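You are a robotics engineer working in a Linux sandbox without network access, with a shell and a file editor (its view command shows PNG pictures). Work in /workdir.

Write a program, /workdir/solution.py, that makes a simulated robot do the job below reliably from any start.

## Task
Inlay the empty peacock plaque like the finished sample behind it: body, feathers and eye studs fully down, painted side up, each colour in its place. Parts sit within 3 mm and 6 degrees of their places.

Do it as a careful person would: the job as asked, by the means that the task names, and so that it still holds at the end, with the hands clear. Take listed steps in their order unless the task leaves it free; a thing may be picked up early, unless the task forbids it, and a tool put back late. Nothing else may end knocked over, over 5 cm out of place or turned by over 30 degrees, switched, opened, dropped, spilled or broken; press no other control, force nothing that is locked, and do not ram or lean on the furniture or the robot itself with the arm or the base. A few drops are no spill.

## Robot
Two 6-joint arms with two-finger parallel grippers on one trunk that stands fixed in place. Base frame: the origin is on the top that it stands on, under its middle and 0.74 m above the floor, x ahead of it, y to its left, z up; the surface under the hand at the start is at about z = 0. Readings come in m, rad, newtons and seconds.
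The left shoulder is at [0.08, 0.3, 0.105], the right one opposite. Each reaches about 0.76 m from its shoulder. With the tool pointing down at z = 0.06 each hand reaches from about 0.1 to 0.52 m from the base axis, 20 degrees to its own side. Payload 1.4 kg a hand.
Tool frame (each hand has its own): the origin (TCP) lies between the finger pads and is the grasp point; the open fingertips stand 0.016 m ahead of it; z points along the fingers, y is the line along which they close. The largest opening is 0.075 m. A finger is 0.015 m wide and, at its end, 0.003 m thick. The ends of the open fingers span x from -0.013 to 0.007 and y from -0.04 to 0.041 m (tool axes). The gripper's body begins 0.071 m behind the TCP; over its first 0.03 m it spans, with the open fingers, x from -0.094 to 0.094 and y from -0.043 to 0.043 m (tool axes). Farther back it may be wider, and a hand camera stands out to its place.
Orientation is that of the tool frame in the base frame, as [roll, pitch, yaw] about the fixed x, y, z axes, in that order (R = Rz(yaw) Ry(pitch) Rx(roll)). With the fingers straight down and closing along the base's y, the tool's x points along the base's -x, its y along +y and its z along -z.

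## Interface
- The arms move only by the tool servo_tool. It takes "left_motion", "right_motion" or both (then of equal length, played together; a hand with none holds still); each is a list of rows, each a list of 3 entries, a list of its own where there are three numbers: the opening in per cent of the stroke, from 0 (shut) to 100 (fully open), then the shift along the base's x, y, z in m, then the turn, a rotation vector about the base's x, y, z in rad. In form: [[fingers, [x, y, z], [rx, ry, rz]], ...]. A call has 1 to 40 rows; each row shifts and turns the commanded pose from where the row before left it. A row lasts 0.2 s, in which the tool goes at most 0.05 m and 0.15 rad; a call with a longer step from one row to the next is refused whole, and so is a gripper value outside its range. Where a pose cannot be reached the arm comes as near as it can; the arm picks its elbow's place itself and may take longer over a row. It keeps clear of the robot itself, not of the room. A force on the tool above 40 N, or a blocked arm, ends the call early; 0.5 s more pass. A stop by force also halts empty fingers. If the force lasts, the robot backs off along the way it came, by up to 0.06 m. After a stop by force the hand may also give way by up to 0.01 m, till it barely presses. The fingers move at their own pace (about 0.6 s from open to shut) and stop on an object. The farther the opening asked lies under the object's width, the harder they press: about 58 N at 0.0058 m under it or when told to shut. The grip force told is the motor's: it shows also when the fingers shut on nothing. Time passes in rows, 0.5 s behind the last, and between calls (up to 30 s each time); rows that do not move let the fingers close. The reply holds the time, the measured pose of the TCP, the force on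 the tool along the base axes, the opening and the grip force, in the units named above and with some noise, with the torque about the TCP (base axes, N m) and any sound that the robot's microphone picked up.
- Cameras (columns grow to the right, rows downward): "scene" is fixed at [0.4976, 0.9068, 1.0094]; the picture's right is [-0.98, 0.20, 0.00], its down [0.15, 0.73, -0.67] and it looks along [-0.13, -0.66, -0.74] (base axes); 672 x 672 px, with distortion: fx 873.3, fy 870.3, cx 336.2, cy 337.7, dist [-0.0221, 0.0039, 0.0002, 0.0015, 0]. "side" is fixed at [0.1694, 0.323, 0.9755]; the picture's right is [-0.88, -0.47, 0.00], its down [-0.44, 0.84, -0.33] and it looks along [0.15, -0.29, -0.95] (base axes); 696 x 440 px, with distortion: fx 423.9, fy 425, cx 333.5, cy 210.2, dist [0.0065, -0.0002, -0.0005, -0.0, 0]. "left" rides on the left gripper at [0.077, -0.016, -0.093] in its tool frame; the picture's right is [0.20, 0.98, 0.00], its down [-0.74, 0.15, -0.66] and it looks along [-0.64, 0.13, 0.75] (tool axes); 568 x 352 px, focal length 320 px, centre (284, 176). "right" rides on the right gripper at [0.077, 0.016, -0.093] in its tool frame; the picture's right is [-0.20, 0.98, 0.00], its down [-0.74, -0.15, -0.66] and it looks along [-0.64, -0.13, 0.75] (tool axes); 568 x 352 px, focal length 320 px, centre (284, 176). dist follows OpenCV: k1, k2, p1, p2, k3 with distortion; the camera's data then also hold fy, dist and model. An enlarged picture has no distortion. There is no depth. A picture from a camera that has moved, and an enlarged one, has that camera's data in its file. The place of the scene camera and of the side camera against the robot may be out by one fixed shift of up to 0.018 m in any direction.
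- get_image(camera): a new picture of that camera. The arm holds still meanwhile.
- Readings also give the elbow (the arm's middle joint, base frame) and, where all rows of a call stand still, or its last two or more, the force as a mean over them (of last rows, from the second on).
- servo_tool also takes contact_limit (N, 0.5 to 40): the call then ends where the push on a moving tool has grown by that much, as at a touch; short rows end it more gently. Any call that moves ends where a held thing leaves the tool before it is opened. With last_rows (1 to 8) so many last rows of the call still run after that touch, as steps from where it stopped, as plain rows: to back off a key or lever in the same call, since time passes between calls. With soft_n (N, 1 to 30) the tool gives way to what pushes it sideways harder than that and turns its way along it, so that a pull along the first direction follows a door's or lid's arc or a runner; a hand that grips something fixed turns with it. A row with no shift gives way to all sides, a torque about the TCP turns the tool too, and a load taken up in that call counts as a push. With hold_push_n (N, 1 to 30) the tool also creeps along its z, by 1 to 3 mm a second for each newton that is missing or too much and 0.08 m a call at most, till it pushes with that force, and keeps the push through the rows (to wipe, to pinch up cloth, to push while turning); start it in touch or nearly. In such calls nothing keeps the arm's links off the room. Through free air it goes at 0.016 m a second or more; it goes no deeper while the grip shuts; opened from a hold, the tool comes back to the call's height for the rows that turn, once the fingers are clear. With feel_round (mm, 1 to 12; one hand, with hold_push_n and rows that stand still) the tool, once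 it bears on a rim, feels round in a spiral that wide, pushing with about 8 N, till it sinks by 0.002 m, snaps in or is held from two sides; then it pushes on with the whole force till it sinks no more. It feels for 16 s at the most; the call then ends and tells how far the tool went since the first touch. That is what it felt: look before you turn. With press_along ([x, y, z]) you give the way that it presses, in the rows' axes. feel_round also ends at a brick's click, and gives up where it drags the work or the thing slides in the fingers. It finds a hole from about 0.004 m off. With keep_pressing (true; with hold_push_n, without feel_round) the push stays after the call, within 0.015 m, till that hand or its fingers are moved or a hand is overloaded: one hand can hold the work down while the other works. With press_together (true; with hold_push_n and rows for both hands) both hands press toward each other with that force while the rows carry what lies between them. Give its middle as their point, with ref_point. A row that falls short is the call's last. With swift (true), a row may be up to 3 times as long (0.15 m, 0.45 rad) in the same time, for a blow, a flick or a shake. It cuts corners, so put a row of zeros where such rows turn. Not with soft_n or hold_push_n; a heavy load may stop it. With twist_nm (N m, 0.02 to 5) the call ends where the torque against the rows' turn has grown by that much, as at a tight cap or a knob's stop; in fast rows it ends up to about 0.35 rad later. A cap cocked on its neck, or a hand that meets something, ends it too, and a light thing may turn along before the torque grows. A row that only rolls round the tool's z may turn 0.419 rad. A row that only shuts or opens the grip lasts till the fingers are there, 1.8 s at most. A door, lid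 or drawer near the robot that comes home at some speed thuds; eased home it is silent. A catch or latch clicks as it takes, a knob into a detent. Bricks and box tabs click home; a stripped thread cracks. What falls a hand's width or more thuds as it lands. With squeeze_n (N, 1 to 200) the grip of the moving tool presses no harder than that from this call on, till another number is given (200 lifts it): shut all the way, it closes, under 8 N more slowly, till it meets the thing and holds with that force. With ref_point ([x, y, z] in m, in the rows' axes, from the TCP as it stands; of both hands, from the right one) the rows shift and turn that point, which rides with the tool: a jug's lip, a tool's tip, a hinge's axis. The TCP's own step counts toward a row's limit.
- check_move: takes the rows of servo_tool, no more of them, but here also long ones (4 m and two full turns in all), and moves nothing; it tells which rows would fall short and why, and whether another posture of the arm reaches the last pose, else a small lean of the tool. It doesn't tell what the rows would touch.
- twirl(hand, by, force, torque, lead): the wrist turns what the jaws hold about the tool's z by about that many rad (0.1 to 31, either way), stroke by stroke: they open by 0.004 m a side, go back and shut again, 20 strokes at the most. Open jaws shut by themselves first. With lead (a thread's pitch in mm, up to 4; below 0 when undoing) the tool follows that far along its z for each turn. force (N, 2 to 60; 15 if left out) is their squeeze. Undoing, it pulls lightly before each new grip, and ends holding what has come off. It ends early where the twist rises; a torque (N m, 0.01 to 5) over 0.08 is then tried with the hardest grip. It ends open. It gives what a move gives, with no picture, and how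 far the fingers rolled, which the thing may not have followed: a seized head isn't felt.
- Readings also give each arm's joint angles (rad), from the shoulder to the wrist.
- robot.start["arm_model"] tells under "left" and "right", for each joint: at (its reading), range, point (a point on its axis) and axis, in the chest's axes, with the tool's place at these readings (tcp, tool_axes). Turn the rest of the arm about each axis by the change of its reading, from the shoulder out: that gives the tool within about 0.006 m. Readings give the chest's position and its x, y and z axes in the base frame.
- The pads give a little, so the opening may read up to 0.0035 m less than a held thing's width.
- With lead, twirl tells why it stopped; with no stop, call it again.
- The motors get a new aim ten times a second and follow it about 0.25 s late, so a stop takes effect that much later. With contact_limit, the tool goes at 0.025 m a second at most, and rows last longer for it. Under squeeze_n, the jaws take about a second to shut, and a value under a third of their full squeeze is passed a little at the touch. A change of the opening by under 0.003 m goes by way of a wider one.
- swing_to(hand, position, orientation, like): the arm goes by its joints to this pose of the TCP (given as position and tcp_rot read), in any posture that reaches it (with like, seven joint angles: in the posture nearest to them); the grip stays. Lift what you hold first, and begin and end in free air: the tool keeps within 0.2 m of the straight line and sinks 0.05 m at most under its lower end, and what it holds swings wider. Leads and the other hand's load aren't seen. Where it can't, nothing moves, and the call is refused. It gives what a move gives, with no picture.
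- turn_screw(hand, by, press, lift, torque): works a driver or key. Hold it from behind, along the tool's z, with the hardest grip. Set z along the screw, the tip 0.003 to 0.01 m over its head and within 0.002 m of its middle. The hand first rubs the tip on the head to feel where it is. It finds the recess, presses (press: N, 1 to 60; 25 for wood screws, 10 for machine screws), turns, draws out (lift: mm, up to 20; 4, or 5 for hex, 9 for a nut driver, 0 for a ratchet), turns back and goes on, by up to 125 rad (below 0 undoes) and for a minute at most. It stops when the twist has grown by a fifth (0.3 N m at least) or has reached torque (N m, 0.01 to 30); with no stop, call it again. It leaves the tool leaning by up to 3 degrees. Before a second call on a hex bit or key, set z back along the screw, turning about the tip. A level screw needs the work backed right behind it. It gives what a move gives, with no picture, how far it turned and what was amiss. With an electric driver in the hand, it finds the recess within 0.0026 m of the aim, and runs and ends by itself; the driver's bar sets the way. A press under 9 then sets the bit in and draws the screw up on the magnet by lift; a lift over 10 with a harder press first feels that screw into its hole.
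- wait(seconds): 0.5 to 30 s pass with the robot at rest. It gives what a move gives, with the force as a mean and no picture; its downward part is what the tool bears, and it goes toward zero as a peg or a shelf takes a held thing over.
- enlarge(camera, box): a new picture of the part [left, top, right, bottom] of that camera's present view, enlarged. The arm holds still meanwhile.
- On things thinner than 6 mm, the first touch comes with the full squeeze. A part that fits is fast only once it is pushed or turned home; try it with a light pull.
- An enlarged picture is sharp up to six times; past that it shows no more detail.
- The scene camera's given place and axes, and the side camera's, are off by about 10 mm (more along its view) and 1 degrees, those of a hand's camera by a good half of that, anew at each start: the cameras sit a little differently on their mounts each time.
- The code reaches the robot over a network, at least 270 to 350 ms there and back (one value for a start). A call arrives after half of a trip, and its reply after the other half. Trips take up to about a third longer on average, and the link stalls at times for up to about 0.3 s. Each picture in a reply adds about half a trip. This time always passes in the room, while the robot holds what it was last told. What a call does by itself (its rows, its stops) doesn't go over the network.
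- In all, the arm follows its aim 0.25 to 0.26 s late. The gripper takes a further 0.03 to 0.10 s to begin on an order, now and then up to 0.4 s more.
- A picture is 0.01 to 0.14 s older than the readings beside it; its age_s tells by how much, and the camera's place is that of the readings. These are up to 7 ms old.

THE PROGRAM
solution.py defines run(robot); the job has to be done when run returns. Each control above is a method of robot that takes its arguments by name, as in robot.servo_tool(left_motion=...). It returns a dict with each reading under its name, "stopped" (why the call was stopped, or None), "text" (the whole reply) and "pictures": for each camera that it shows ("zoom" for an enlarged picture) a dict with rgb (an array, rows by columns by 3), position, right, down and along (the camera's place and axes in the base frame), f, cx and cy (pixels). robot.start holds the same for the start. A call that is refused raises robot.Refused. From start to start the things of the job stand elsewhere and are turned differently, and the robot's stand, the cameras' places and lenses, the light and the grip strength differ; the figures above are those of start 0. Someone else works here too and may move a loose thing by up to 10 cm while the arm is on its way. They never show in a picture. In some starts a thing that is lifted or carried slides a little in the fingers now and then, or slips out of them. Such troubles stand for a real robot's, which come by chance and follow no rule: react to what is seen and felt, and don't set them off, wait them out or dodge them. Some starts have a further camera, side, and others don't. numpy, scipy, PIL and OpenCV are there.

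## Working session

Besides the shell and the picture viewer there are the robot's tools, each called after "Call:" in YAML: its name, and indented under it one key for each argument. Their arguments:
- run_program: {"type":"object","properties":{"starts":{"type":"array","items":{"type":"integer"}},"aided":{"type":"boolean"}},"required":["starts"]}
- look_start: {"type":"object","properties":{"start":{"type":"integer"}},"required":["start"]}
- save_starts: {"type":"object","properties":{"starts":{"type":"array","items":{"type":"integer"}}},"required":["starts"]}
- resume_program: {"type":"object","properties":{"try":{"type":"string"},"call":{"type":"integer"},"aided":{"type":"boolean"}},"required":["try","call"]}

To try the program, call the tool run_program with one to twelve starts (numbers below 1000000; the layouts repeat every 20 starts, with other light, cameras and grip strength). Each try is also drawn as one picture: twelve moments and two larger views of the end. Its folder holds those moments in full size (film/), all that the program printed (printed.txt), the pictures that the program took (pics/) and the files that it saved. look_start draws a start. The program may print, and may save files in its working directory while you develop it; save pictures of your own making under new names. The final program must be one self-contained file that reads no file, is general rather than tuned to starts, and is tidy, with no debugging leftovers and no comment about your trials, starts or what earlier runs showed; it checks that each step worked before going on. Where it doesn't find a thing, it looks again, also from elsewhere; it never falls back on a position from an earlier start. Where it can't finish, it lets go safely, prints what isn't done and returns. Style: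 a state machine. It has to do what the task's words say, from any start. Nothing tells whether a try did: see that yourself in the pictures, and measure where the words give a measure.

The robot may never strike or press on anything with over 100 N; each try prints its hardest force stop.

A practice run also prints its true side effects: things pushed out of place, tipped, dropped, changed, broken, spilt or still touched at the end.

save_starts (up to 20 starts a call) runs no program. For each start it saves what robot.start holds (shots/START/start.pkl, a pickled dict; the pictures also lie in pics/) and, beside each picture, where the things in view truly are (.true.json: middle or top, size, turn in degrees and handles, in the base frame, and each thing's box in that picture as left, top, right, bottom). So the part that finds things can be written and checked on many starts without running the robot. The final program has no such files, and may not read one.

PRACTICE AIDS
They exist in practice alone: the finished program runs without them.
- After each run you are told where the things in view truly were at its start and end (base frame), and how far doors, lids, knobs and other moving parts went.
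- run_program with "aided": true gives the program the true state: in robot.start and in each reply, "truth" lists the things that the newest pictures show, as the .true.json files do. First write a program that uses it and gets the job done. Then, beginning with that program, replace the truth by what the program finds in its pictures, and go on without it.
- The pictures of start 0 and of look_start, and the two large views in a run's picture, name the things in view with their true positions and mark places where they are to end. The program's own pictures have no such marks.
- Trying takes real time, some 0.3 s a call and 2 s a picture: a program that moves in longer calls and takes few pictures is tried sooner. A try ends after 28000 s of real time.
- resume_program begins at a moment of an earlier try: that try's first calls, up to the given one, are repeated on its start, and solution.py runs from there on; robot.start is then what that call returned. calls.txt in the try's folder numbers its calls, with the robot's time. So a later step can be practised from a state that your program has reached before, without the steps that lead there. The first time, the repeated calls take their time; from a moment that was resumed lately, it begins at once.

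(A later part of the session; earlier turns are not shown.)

View /workdir/viz/f35a.png

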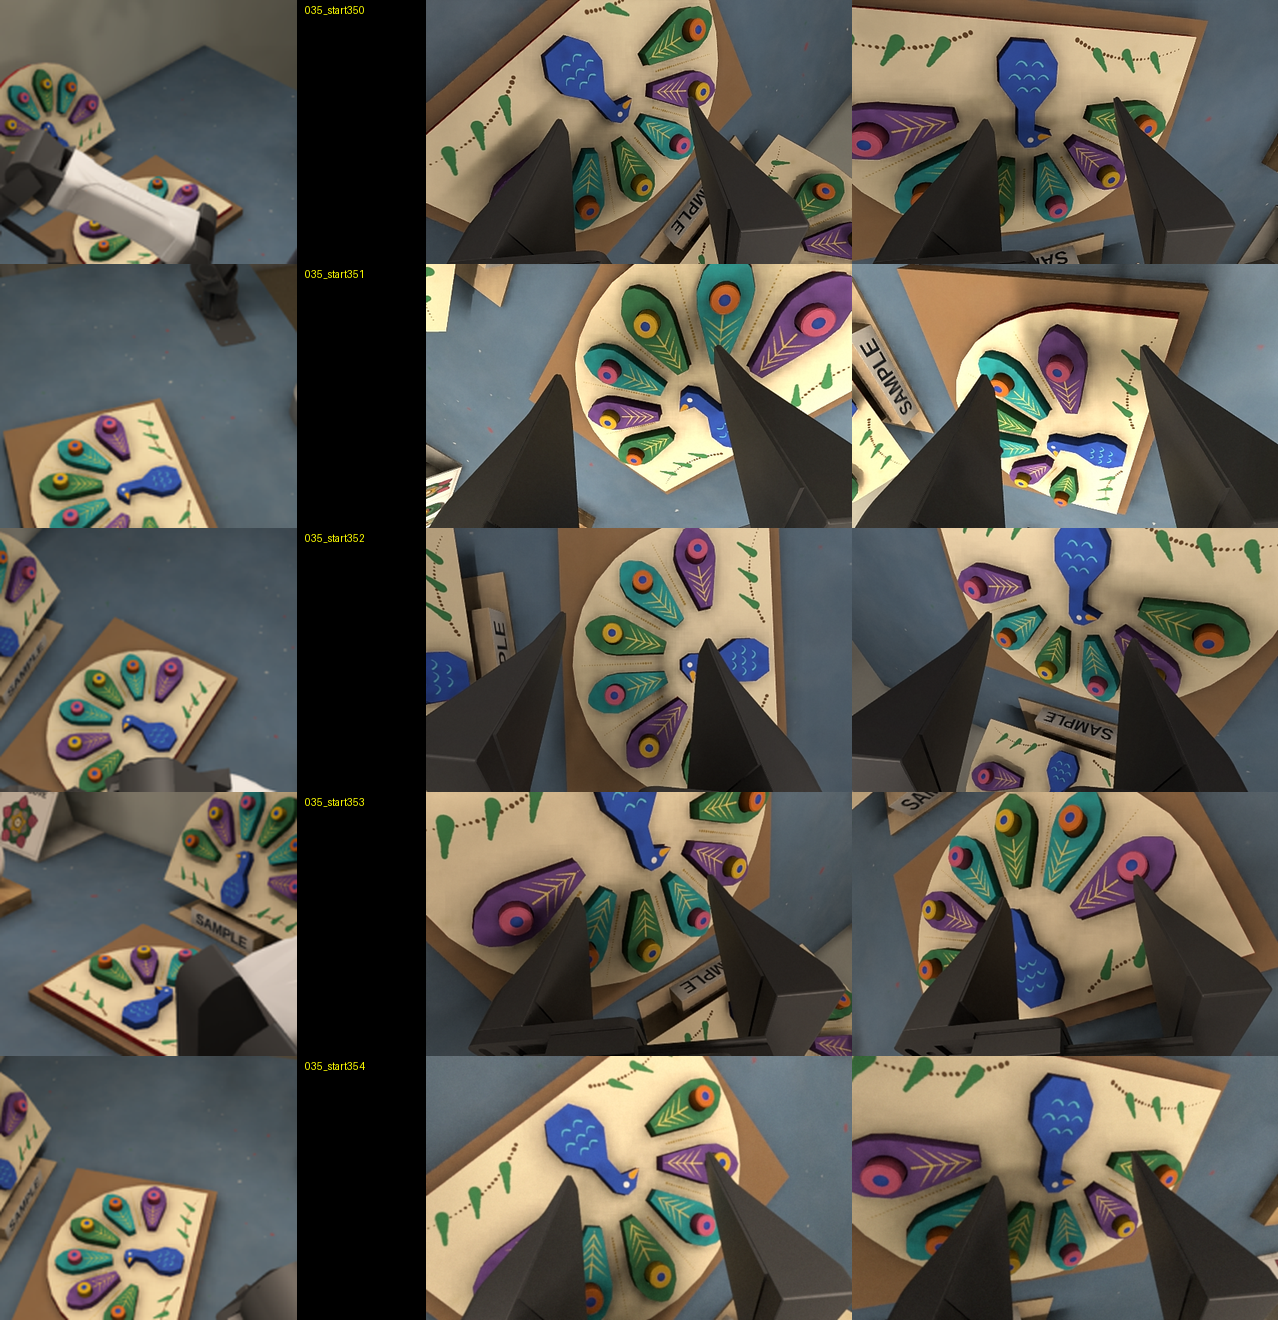

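View /workdir/viz/f35b.png

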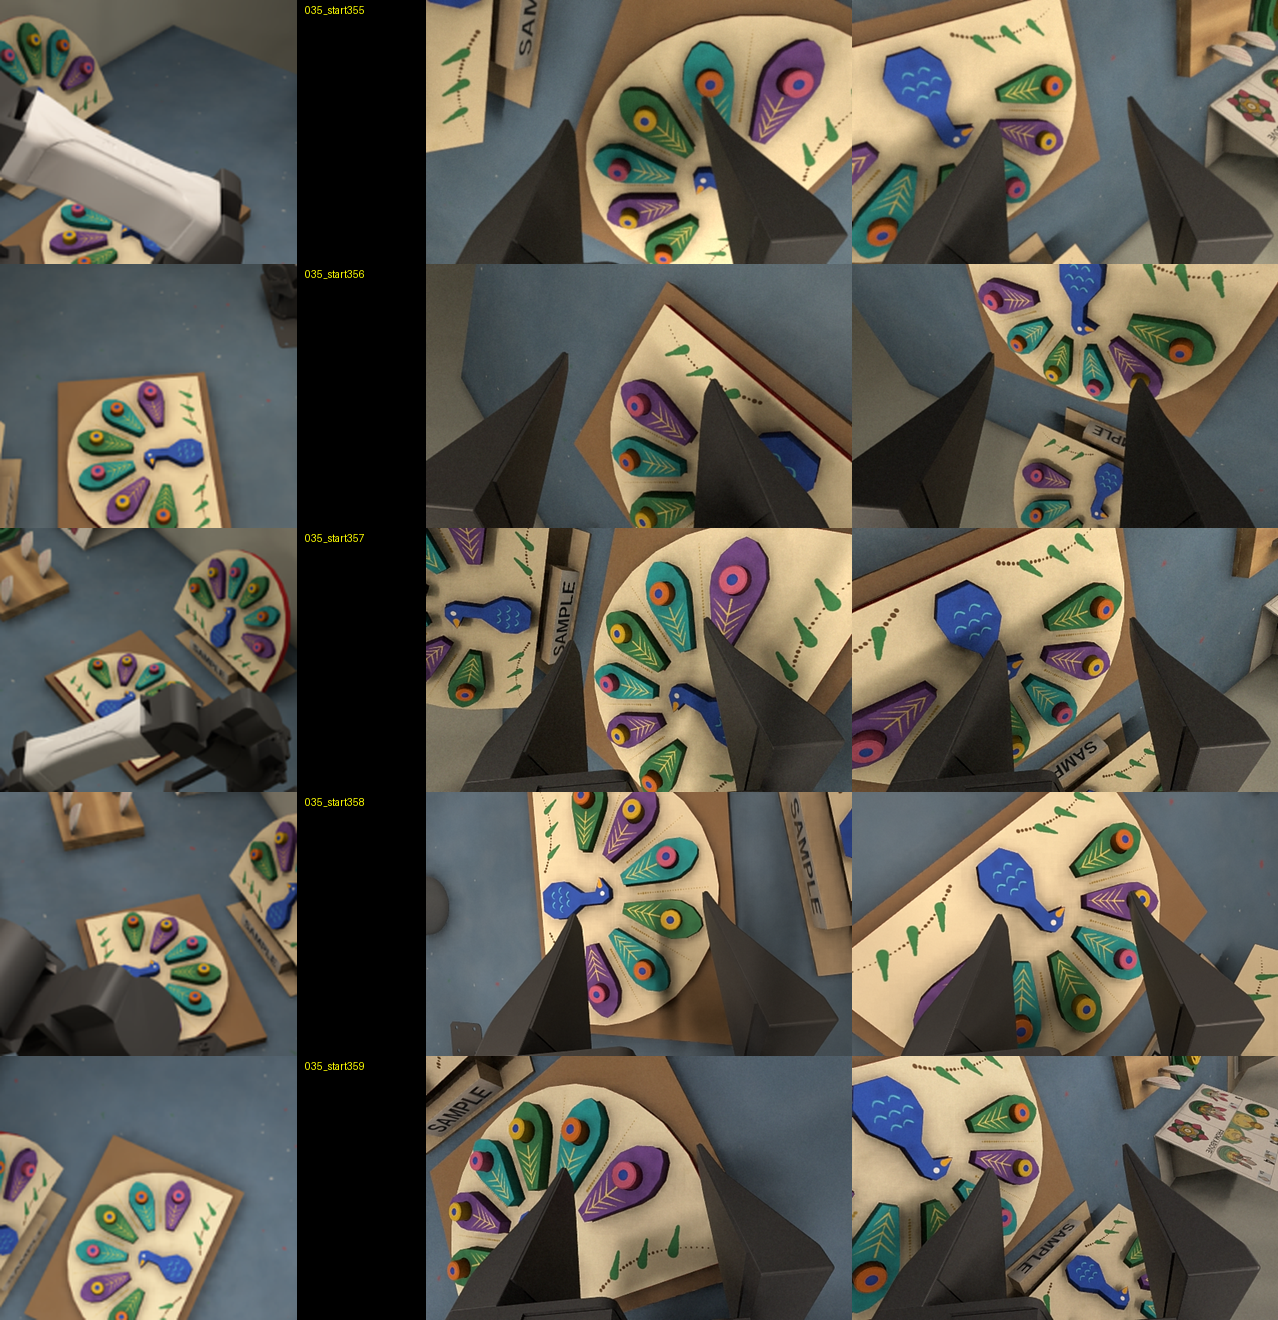

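```bash
cd /workdir && sed -n 1640,2262p solution.py
```

```text
        self.in_hand = None                              # the held part's pose in the tool frame
        self.target = None                               # the seat's pose in the latest picture
        self.setbacks = self.choices = self.surveys = self.inspections = 0
        self.mishaps = 0                                 # setbacks since the part was gripped
        self.hooked = False                              # the fingers are in a feather's hole
        self.plaque_in_doubt = False

    def run(self):
        state = State.FIND_PLAQUE
        while state:
            state = self.step(state)

    def step(self, state):
        try:
            return getattr(self, state.name.lower())()
        except (Setback, ValueError, IndexError, cv2.error) as setback:     # the latter from a fit that breaks down
            print(f"{state.name.lower()}: {setback}")
            self.setbacks += 1
            if isinstance(setback, Unreachable) and state in (State.APPROACH, State.DRAG, State.GRIP, State.CARRY):
                place = self.transfer.goal if state is State.CARRY else self.part.pose
                self.transfer.arm.refused.append(self.transfer.arm.joints(place @ self.transfer.grip))
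            if state is State.FINISH:
                return None
            if self.seats and self.setbacks <= MOST_SETBACKS:
                return State.RECOVER
            if not self.seats and self.setbacks < 3:
                return State.FIND_PLAQUE
            return State.FINISH if self.in_hand is None else State.ABANDON

    # Helpers shared by the states.

    def park(self, arm):
        if np.abs(arm.posture - arm.parked).max() > 0.15:
            travel(self.room, arm, arm.parked, arm.opening)

    def use(self, arm):
        self.park(arm.partner)
        self.arm = arm

    def look_from(self, arm, merits, tried):
        """A view from the best of the arm's viewpoints not yet tried, or None."""
        self.use(arm)
        return arm.look() if self.viewpoints[arm].visit(self.room, merits, tried) else None

    def looks_at(self, points, most, farthest):
        """New views from either arm that between them show the points, until all have been shown."""
        cover = {arm: self.viewpoints[arm].coverage(points, farthest) for arm in self.arms}
        unseen = np.ones(len(points), bool)
        for _ in range(most):
            merits = {arm: cover[arm][:, unseen].sum(1) * (1 if arm is self.arm else 0.6) for arm in cover}
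            arm = max(merits, key=lambda arm: merits[arm].max(), default=None)
            if arm is None or merits[arm].max() <= 0.015 * len(points):
                return
            view = self.look_from(arm, merits[arm], self.visited[arm])
            if view is None:
                del cover[arm]
                continue
            unseen &= ~(view.sees(points) & (norm(points - view.eye, axis=1) < farthest + 0.03))
            yield view

    def screens(self, but=()):
        """Everything known that can hide a part."""
        face = self.plaque @ shift(0, 0, -POCKET_DEPTH)
        return [self.room.jig[0], (PLAQUE_FACE, face)] + self.room.sample + self.room.things(but)

    def observe(self, view, strays=()):
        """Bring the loose parts and the table's map up to date; look on the jig too for the stray paints."""
        room = self.room
        for part in [part for part in room.parts if part.seat is None]:
            if is_gone(view, part, self.screens([part])):
                room.parts.remove(part)
        for paint in SHAPE_OF:
            for found in detect_parts(view, paint, self.screens()):
                self.enter(found)
        for paint in strays:
            known = [part.pose for part in room.parts if part.paint == paint]
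            for found in detect_strays(view, paint, self.screens(), known, room.jig[0][1]):
                self.enter(found)
        room.clutter.take(view, self.screens())

    def enter(self, found):
        """Add a sighted part to those known, or improve what is known of it."""
        twins = [part for part in self.room.parts
                 if (part.shape is found.shape or not (part.seat or part.askew or found.askew))
                 and norm(part.middle - found.middle) < (0.03 if part.paint == found.paint else 0.018)]
        if not twins:
            self.room.parts.append(found)
        elif not any(twin.seat for twin in twins):
            twin = self.part if self.part in twins else twins[0]
            self.room.parts = [part for part in self.room.parts if part is twin or part not in twins]
            alike = found.pose[:3, 2] @ twin.pose[:3, 2]
            if not found.oriented and abs(alike) > 0.7:
                found.pose, found.oriented = found.pose @ END_FOR_END if alike < 0 else found.pose, twin.oriented
            if not twin.askew and found.quality > 0.7 * twin.quality or found.oriented > twin.oriented:
                twin.paint, twin.pose = found.paint, found.pose
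                twin.quality, twin.oriented = found.quality, found.oriented

    def missing(self):
        """Paints of which fewer usable parts are known than the plaque needs."""
        known = Counter(part.paint for part in self.room.parts if not part.given_up)
        return Counter(seat.paint for seat in self.seats) - known

    def seat_pose(self, seat):
        return seat.host.part.pose if seat.host else self.plaque @ seat.place

    def vacate(self, seat):
        """Count the part in a seat as loose again, and with a feather its stud."""
        for other in self.seats:
            if other.part and seat in (other, other.host):
                other.part.askew, other.part.seat, other.part = True, None, None

    def sight_seat(self, view, seat, others):
        """The seat's pose as this view shows it: from the feather's edges, or those of the plaque and its inlay."""
        inlay = [(part.shape, part.paint, part.pose, self.screens([part, self.part]) + others)
                 for part in self.room.parts if part.seat and (seat.host is None or part is seat.host.part)]
        if seat.host:
            (shape, paint, pose, others), place = inlay.pop(), shift()
        else:
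            shape, paint, pose, place = PLAQUE, "cream", self.plaque, seat.place
            others = self.room.things([self.part]) + others
        for reach in (10, 24):
            fit = fit_pose([view], shape, paint, pose, LANDMARK_SPREAD * reach / 10, others, reach, inlay)
            if fit.good:
                return fit.pose @ place
        self.plaque_in_doubt = True
        raise Setback(f"the seat of {seat.name} is not recognised")

    def sight_loose(self, view):
        """Measure the part where it lies, about to be gripped; returns whether it is seen there."""
        part = self.part
        spread = resting_spread(part.shape, part.pose, 4 * MM, 5 * DEG, part.askew)
        fit = fit_pose([view], part.shape, part.paint, part.pose, spread, self.screens([part]), 10)
        if fit.good:
            part.pose = with_eye_on_top(view, part.paint, fit.pose)[0]
        return fit.good

    def sight_held(self, view):
        """Measure how the part sits in the fingers, where it may have slid; returns its pose."""
        part = self.part
        pose = fit_in_hand(view, part, self.in_hand)
        if pose is None:
            raise Setback("the part in the hand is not recognised")
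        part.pose = with_eye_on_top(view, part.paint, pose)[0]
        self.in_hand = inv(view.tool) @ part.pose
        return part.pose

    def closeup(self, pose):
        """A picture; for a stud at the pose, one enlarged on it and on the feather around it."""
        corners = np.array(grid([-0.028, 0.028], [-0.028, 0.028], [-8 * MM, STUD.height])).T
        return self.arm.look(apply(pose, corners) if self.part.shape is STUD else None)

    def rise(self, height):
        """Lift the hand by that much: straight up as far as the arm and the robot's body allow."""
        arm = self.arm
        line = arm.joints(shift(0, 0, np.linspace(0, height, 12)) @ arm.pose)
        straight = np.logical_and.accumulate(arm.slack(line) > min(0.02, arm.slack(line[0]) - 0.005))
        goal = within_reach(arm, shift(0, 0, height) @ arm.pose)
        try:
            if straight.sum() > 1:
                arm.move_to(arm.tool(line[straight][-1]), pace=0.012)
            if not straight.all():
                arm.move_to(goal)
        except Unreachable:
            arm.move_to(within_reach(arm, shift(*height * unit(off_foot(self.room, goal))) @ goal), pace=0.03)

    def holding(self):
        return self.in_hand is not None and self.arm.gap > GRIP_WIDTH[self.part.shape] / 3

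    # Getting to know the table.

    def find_plaque(self):
        ahead = np.array(grid(np.arange(0.22, 0.47, 0.04), np.arange(-0.12, 0.3, 0.04), [PLAQUE_TOP])).T
        for arm in self.arms:
            self.park(arm)
        for arm in self.arms:
            merits, tried = self.viewpoints[arm].coverage(ahead, 0.5).sum(1), []
            for _ in range(4):
                view = self.look_from(arm, merits, tried)
                fit = view and find_plaque(view, self.plaque, 0.16)
                if fit and is_plaque(fit):
                    self.plaque = shift(*fit.pose[:2, 3], PLAQUE_TOP) @ turn("z", heading(fit.pose))
                    self.room.set_plaque(self.plaque)
                    return State.CALIBRATE
        raise Setback("the empty plaque is not found")

    def calibrate(self):
        sightings = []
        for arm in (self.arm, self.arm.partner):
            sightings += self.sight_plaque(arm)
        plaque, misses = calibrate(self.arms, sightings, {}, self.plaque)
        sightings = [sighting for sighting, miss in zip(sightings, misses) if miss < 12]
        views = {arm: [view for view, _ in sightings if view.arm is arm] for arm in self.arms}
        if min(map(len, views.values())) < 4:
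            raise Setback("the views of the plaque disagree")
        fingers = {arm: fit_fingers(views[arm]) for arm in self.arms}
        self.plaque, _ = calibrate(self.arms, sightings, {a: fit for a, fit in fingers.items() if fit.good}, plaque)
        self.room.set_plaque(self.plaque)
        for arm in self.arms:
            tints = np.vstack([view.tints(view.paint("cream")) for view in views[arm]] + [CREAM / arm.white])
            arm.white, arm.calibrated = CREAM / np.median(tints, 0), True
        return State.READ_SAMPLE

    def sight_plaque(self, arm):
        """Fits of the plaque from postures that differ as much as they can."""
        stock = self.viewpoints[arm]
        shown = stock.coverage(apply(self.plaque, PLAQUE.points[::20]), 0.42).mean(1)
        merits, sightings, tried = ramp(shown, 0.3 * shown.max(), 0.7 * shown.max()), [], []
        while len(sightings) < 6 and len(tried) < 14:
            novelty = np.min([norm((stock.postures - other) * [1.5, 1.5, 1.5, 1.5, 1.5, 1], axis=1)
                              for other in tried or [arm.parked]], 0)
            view = self.look_from(arm, merits * novelty, tried)
            if view is None:
                break
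            fit = find_plaque(view, self.plaque, 0.05)
            if is_plaque(fit):
                sightings.append((view, view.relative(fit)))
        return sightings

    def read_sample(self):
        pose = self.plaque @ shift(0.28, 0.04) @ SAMPLE_STANCE
        votes = np.zeros((2, len(FEATHER_SEATS), 3))
        unread = np.ones(len(FEATHER_SEATS), bool)
        tried = {arm: [] for arm in self.arms}
        for arm in [self.arm] * 3 + [self.arm.partner] * 4 + [self.arm] * 3:
            eyes = (pose @ FEATHER_SEATS @ shift(0, 0, STUD.height))[unread, :3, 3]
            points = np.vstack([apply(pose, PLAQUE_LOOPS[0]), np.repeat(eyes, 3, 0)])
            view = self.look_from(arm, self.viewpoints[arm].coverage(points, 0.5, pose[:3, 2]).sum(1), tried[arm])
            fit = view and find_sample(view, self.plaque)
            if not fit or not fit.good or fit.count < 150:
                continue
            pose = fit.pose
            self.room.set_sample(pose)
            votes += read_sample(view, pose)
            ranked = np.sort(votes)
            unread = (ranked[..., 2] < 0.5 + 3 * ranked[..., 1]).any(0)
            if not unread.any():
                break
        else:
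            raise Setback("the sample's colours cannot be read")
        feathers = [Seat(f"feather {i + 1}", FEATHER_PAINTS[choice], FEATHER_SEATS[i])
                    for i, choice in enumerate(votes[0].argmax(1))]
        studs = [Seat(f"stud {i + 1}", STUD_PAINTS[choice], FEATHER_SEATS[i], feathers[i])
                 for i, choice in enumerate(votes[1].argmax(1))]
        self.seats = [Seat("the body", "blue", BODY_SEAT)] + feathers + studs
        return State.SURVEY

    def survey(self):
        wider = 0.04 * min(self.surveys, 2)
        ahead, across = np.arange(0.11 - wider, 0.65, 0.03), np.arange(-0.42 - wider, 0.5 + wider, 0.03)
        points = np.array(grid(ahead, across, [0.01])).T
        fixed = self.room.jig + self.room.sample + self.room.robot
        points = points[np.all([shape.distance(apply(inv(pose), points)) > 5 * MM for shape, pose in fixed], 0)]
        self.surveys += 1
        for view in self.looks_at(points, 14, 0.42 - wider):
            self.observe(view, self.missing() if self.surveys > 2 else ())
            if self.surveys > 1 and not self.missing():
                break
        return State.SURVEY if self.missing() and self.surveys < 2 else State.CHOOSE

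    # Bringing one part to its seat.

    def open_steps(self):
        """What may be done next, best first: a seat, its pose and the parts for it, or parts to move to the table.

        Loose parts are cleared off the plaque first. Then come the body, the feathers and the studs,
        in the handiest order, and last the parts that may be in the way of those.
        """
        loose = [part for part in self.room.parts if part.seat is None]
        strays = sorted((part for part in loose if part.askew), key=lambda part: part.shape is not STUD)
        seats = [seat for seat in self.seats if seat.part is None and (seat.host is None or seat.host.part)]
        seats.sort(key=lambda seat: ((BODY, FEATHER, STUD).index(SHAPE_OF[seat.paint]), seat is not self.seat,
                                     -self.arm.side * seat.place[1, 3]))
        steps = [(None, None, [part]) for part in strays]
        for seat in seats:
            pose = self.seat_pose(seat)
            in_the_way = {part for part in strays if norm(part.middle - pose[:3, 3]) < 0.1}
            steps.append((seat, pose, [part for part in loose if part.paint == seat.paint and in_the_way <= {part}]))
        wanted = [part for _, _, parts in steps for part in parts if not part.given_up]
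        beside = [part for part in loose if part not in wanted and not part.staged
                  and any(norm(part.middle - other.middle) < other.shape.radius + 0.04 for other in wanted)]
        return [(seat, pose, [part for part in parts if not part.given_up])
< truncated lines 282-317 >
...      planned = part.pose
        opening = 0 if self.transfer.kind == "drag" else GRIP_WIDTH[part.shape] + 2 * PICK_SPARE
        travel(self.room, arm, looking_posture(self.room, arm, planned @ self.transfer.grip, opening), opening)
        view, part.quality = arm.look(), 0
        self.observe(view)
        if part not in self.room.parts or not self.sight_loose(view):
            print(f"the {part.paint} part is not where it was")
            return State.SEARCH
        if part.shape is STUD:
            part.pose = part.pose @ turn("z", heading(inv(part.pose) @ planned))
        if norm(apply(part.pose, part.shape.corners) - apply(planned, part.shape.corners), axis=1).max() > 0.012:
            part.setbacks += 0.25
            return State.CHOOSE
        pose = part.pose @ self.transfer.grip
        path = np.vstack([arm.line_to(shift(0, 0, CLEAR_HEIGHT) @ pose), arm.joints(pose)])
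        if (arm.slack(path) < 0).any() or tight(arm, path) and not arm.can_follow(path):
            arm.refused.append(arm.joints(planned @ self.transfer.grip))
            return State.CHOOSE
        return State.DRAG if self.transfer.kind == "drag" else State.GRIP

    def reach_down(self):
        arm, pose = self.arm, self.part.pose @ self.transfer.grip
        arm.move_to(shift(0, 0, CLEAR_HEIGHT) @ pose, 1.5 * MM)
        arm.follow(arm.line_to(pose), 6 * MM)
        if arm.pose[2, 3] - pose[2, 3] > 7.5 * MM:
            raise Unreachable("the hand met something")
        arm.servo(arm.detour(0.7 * SHAKE))

    def drag(self):
        """Put the fingertips into a feather's hole, and pull it to where it can be gripped."""
        arm, part = self.arm, self.part
        pull = shift(*(self.transfer.goal - part.pose)[:2, 3])
        part.setbacks += 1
        self.reach_down()
        arm.set_opening(HOLE_FILL)
        self.hooked = True
        arm.follow(arm.line_to(pull @ arm.pose), 8 * MM)
        part.pose, part.quality = pull @ part.pose, 0
        return State.UNHOOK

    def unhook(self):
        """Draw the fingers out of the feather's hole; they open freely only once it is off them."""
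        arm = self.arm
        down = arm.pose
        for _ in range(4):
            arm.servo(arm.bearing(down, -2 * MM))
            arm.set_opening(0)
            arm.follow(arm.line_to(down @ shift(0, 0, -CLEAR_HEIGHT)), 4 * MM, arm.detour(SHAKE))
            arm.set_opening(HOLE_SPREAD)
            if arm.gap > HOLE_SPREAD - 5 * MM:
                self.hooked, arm.opening = False, 0
                self.rise(LOOK_HEIGHT)
                return State.SEARCH
        raise Setback("the feather sticks on the fingers")

    def grip(self):
        """Bring the fingers round the part, correct their place by a close look, and close them."""
        arm, part = self.arm, self.part
        self.reach_down()
        planned, view = part.pose, self.closeup(part.pose)
        if not self.sight_loose(view) and is_gone(view, part, self.screens([part]), 0.7):
            raise Setback("the part is not between the fingers")
        if part.pose[:3, 2] @ planned[:3, 2] < 0:
            raise Setback("the stud is the other way up")
        pose = part.pose @ self.transfer.grip
        for share in (1, 0.7, 0.7):
            if norm(arm.pose[:3, 3] - pose[:3, 3]) > 2 * MM:
                arm.follow(arm.line_to(between(arm.pose, pose, share)), 6 * MM, arm.detour(0.7 * SHAKE))
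        arm.set_opening(0)
        if abs(arm.gap - GRIP_WIDTH[part.shape] + 2 * MM) > 6 * MM:
            raise Setback("the fingers did not close on the part")
        self.in_hand, self.mishaps = inv(arm.pose) @ part.pose, 0
        self.in_hand[1, 3] = inv(self.transfer.grip)[1, 3]
        arm.move_to(shift(0, 0, CLEAR_HEIGHT) @ arm.pose, pace=0.008)
        return State.CARRY

    def carry(self):
        arm, transfer = self.arm, self.transfer
        hover = shift(0, 0, HOVER + 3 * MM + (self.seat.depth if transfer.kind == "seat" else 0)) @ transfer.goal
        path = carry_route(self.room, arm, self.part, self.in_hand, hover)
        arm.move_to(arm.tool(path[0]))
        arm.follow(path[1:], 0.025)
        arm.move_to(hover @ inv(self.in_hand), 2.5 * MM, 0.01)
        return State.ALIGN if transfer.kind == "seat" else State.SET_DOWN

    def set_down(self):
        arm, part, transfer = self.arm, self.part, self.transfer
        if transfer.kind == "stage" and not self.mishaps:
            self.sight_held(self.closeup(arm.pose @ self.in_hand))
        down = transfer.goal @ inv(self.in_hand)
        arm.move_to(shift(0, 0, HOVER) @ down, 2 * MM, 0.01)
        arm.servo(arm.bearing(down, OVERTRAVEL + 2 * MM) + arm.still(1))
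        self.let_go()
        part.pose, part.askew, part.staged = transfer.goal, False, True
        if self.plaque_in_doubt:
            return State.INSPECT
        return State.CHOOSE if transfer.kind == "stage" else State.SEARCH

    def let_go(self):
        """Ease the pressure, open the fingers a little and lift them clear."""
        arm, part = self.arm, self.part
        part.pose, part.quality = arm.pose @ self.in_hand, 0
        arm.servo(arm.bearing(arm.pose, 1 * MM))
        arm.set_opening(arm.gap + 2 * (RELEASE_SPARE + 1 * MM))
        self.in_hand = None
        self.rise(LOOK_HEIGHT)

    def align(self):
        """Steer the part over its seat by what one picture shows of both."""
        arm, part, seat = self.arm, self.part, self.seat
        for _ in range(4):
            view = self.closeup(arm.pose @ self.in_hand)
            held = self.sight_held(view)
            self.target = self.sight_seat(view, seat, [(part.shape, held)])
            if seat.host and (lean(self.target) > 3 * DEG or self.target[2, 3] > PLAQUE_TOP - 2.5 * MM):
                seat.host.part.pose = self.target
                self.vacate(seat.host)
                raise Setback(f"{seat.host.name} is not down in its seat")
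            if part.shape is STUD:
                self.target = self.target @ turn("z", heading(inv(self.target) @ held))
            lined_up = part.shape.corners + [0, 0, seat.depth + HOVER]
            misses = apply(inv(self.target) @ held, part.shape.corners) - lined_up
            if norm(misses[:, :2], axis=1).max() < 0.8 * MM and np.abs(misses[:, 2]).max() < 2.5 * MM:
                break
            hover = shift(0, 0, seat.depth + HOVER) @ self.target @ inv(self.in_hand)
            if lean(held) > 60 * DEG or self.room.clearance(arm, arm.joints(hover)[None], arm.gap, [part])[0] < 1 * MM:
                raise Setback("the part is held too far askew")
            arm.move_to(hover, 0.7 * MM, 5 * MM)
            if norm(misses, axis=1).max() < 4 * MM:
                break
        return State.INSERT

    def insert(self):
        """Lower the part into its seat, wiggle it off the rim if need be, and press it home."""
        arm, depth = self.arm, self.seat.depth
        home = self.target @ inv(self.in_hand)
        fingertips = apply(inv(self.in_hand), np.reshape(finger_rings(arm.gap), (-1, 3)))[:, 2].min()
        proud = max(0, depth - fingertips)     # where the fingertips bear first, the part drops this much on release
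        arm.follow(arm.line_to(shift(0, 0, depth) @ home), 2 * MM)
        lowering = arm.lift(-7 * MM, 1.5 * MM) + arm.still(1)
        arm.follow(arm.line_to(shift(0, 0, depth + 1 * MM) @ home), 1.5 * MM, lowering)
        radii = [8 * MM, 6 * MM]
        settling = wiggle(34, 8 * MM) if self.seat.missed and self.part.shape is not STUD else wiggle(14, 3.5 * MM)
        for _ in range(4):
            height = arm.pose[2, 3] - home[2, 3]
            if height < depth - 3.5 * MM:
                arm.servo(arm.bearing(shift(0, 0, -height) @ arm.pose, OVERTRAVEL) + arm.detour(settling))
                if arm.pose[2, 3] - home[2, 3] < proud + 2.5 * MM + depth / 8:
                    return State.RELEASE
            elif radii:
                arm.servo(arm.bearing(shift(0, 0, height) @ home, OVERTRAVEL) + arm.detour(wiggle(34, radii.pop())))
        arm.servo(arm.bearing(arm.pose, 0))
        arm.move_to(shift(0, 0, depth + HOVER) @ home, 2 * MM, 5 * MM)
        self.part.setbacks += 0.25
        self.mishaps += 0.25
        if self.mishaps >= 1:
            raise Setback(f"the part does not go into the seat of {self.seat.name}")
        return State.ALIGN

    def release(self):
        self.let_go()
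        return State.CHECK

    def check(self):
        """Make sure that the part lies fully down in its seat; else it counts as loose again."""
        part, seat = self.part, self.seat
        view = self.closeup(self.seat_pose(seat))
        target = self.sight_seat(view, seat, [(part.shape, part.pose)])
        if part.shape is STUD:
            target = target @ turn("z", heading(inv(target) @ part.pose))
        found = fit_in_seat(view, part, target, seat.depth, self.screens([part]))
        if found is None:
            print(f"the {part.paint} part is not seen in the seat of {seat.name}")
            return State.SEARCH
        fit, down = found
        part.pose, eye = with_eye_on_top(view, part.paint, fit.pose)
        if down and eye is not False:
            error = inv(target) @ fit.pose
            part.pose = self.seat_pose(seat) @ shift(*error[:2, 3]) @ turn("z", heading(error))
            part.seat, seat.part = seat, part
        else:
            print(f"the {part.paint} part is not down in the seat of {seat.name}")
            self.arm.failed.append(self.arm.joints(self.transfer.goal @ self.transfer.grip))
            part.askew = seat.missed = True
            part.setbacks += 1
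        return State.CHOOSE

    # When something goes wrong.

    def search(self):
        """Look around the place where the part was last known to be."""
        part = self.part
        if part in self.room.parts:
            self.room.parts.remove(part)
        points = at_height(np.vstack([circle(radius, 12) for radius in (0.02, 0.06, 0.1, 0.13)]), 0.01)
        for view in self.looks_at(points + [*part.middle[:2], 0], 5, 0.38):
            self.observe(view, [part.paint])
            if part.paint not in self.missing():
                for found in self.room.parts:
                    if found.paint == part.paint and norm(found.middle - part.middle) < 0.02:
                        found.setbacks = part.setbacks + 0.5
                return State.CHOOSE
        return State.SURVEY

    def recover(self):
        """After a setback: put a held part on the table, or free the hand and look for the part."""
        arm, part = self.arm, self.part
        if part is not None:
            part.setbacks += 1
        arm.servo(arm.still(6))
        if self.hooked:
            return State.UNHOOK
        if self.holding():
            self.mishaps += 1
            if self.mishaps > 3:
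                return State.ABANDON
            self.transfer = plan_set_down(self.room, arm, part, self.in_hand)
            self.rise(CLEAR_HEIGHT)
            return State.CARRY if self.transfer else State.ABANDON
        if self.in_hand is not None:
            part.pose, self.in_hand = arm.pose @ self.in_hand, None
        if arm.opening < arm.gap - 2 * MM:
            arm.set_opening(arm.gap + 8 * MM)
        if arm.pose[2, 3] < 0.1:
            self.rise(LOOK_HEIGHT)
        if self.plaque_in_doubt:
            return State.INSPECT
        return State.CHOOSE if part is None or part.seat else State.SEARCH

    def abandon(self):
        """Lower a part that cannot be taken anywhere until it bears on something, and let it go."""
        arm = self.arm
        try:
            for _ in range(25):
                height = arm.pose[2, 3]
                arm.servo(arm.lift(-OVERTRAVEL))
                if height - arm.pose[2, 3] < 1 * MM:
                    break
        except Setback as setback:
            print(setback)
        self.part.pose, self.in_hand = arm.pose @ self.in_hand, None
        arm.set_opening(arm.gap + 8 * MM)
        self.rise(LOOK_HEIGHT)
        return State.SEARCH if self.setbacks <= MOST_SETBACKS else State.FINISH

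    # The end.

    def inspect(self):
        """Look the whole plaque over; go on if it has moved or a part has left its seat."""
        self.inspections += 1
        self.part = None
        filled = [seat for seat in self.seats if seat.part]
        doubted, self.plaque_in_doubt = self.plaque_in_doubt, False
        confirmed = set()
        for _ in range(4):
            points = [self.plaque @ seat.place for seat in self.seats if seat not in confirmed]
            points = np.vstack([apply(pose, at_height(circle(0.04, 6), 0.02)) for pose in points])
            for view in self.looks_at(points, 2, 0.3):
                if self.resight_plaque(view):
                    confirmed |= {seat for seat in filled if self.shows_seated(view, seat)}
            if confirmed.issuperset(filled):
                break
        faulty = [seat for seat in filled if seat not in confirmed]
        for seat in faulty:
            print(f"the {seat.paint} part is no longer seen in the seat of {seat.name}")
            self.vacate(seat)
        return State.CHOOSE if (doubted or faulty) and self.inspections < 5 else State.FINISH

    def resight_plaque(self, view):
        """Find the plaque in a view, and follow it with its inlay if it has moved; returns whether it is seen."""
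        inlay = [part for part in self.room.parts if part.seat]
        fit = fit_pose([view], PLAQUE, "cream", self.plaque, LANDMARK_SPREAD, self.room.things(), 14)
        if not fit.good:
            pose = find_plaque(view, self.plaque, 0.12).pose
            moved = [(part.shape, pose @ inv(self.plaque) @ part.pose) for part in inlay]
            fit = fit_pose([view], PLAQUE, "cream", pose, LANDMARK_SPREAD, moved, 10)
        if not fit.good or fit.count < 100:
            return False
        if norm(apply(fit.pose, PLAQUE_LOOPS[0]) - apply(self.plaque, PLAQUE_LOOPS[0]), axis=1).max() > 8 * MM:
            move = shift(*fit.pose[:2, 3], PLAQUE_TOP) @ turn("z", heading(fit.pose)) @ inv(self.plaque)
            for part in inlay:
                part.pose = move @ part.pose
            self.plaque = move @ self.plaque
            self.room.set_plaque(self.plaque)
        view.place(self.plaque @ inv(fit.pose) @ view.pose)
        return True

    def shows_seated(self, view, seat):
        part = seat.part
        if not view.sees(part.middle[None])[0]:
            return False
        found = fit_in_seat(view, part, part.pose, seat.depth, self.screens([part]))
        return found is not None and found[1]

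    def finish(self):
        for seat in self.seats:
            if seat.part is None:
                print(f"not done: the {seat.paint} part for {seat.name}")
        if not self.seats:
            print("not done: nothing is inlaid")
        for arm in self.arms:
            self.park(arm)
        return None


def run(robot):
    Job(robot).run()
```

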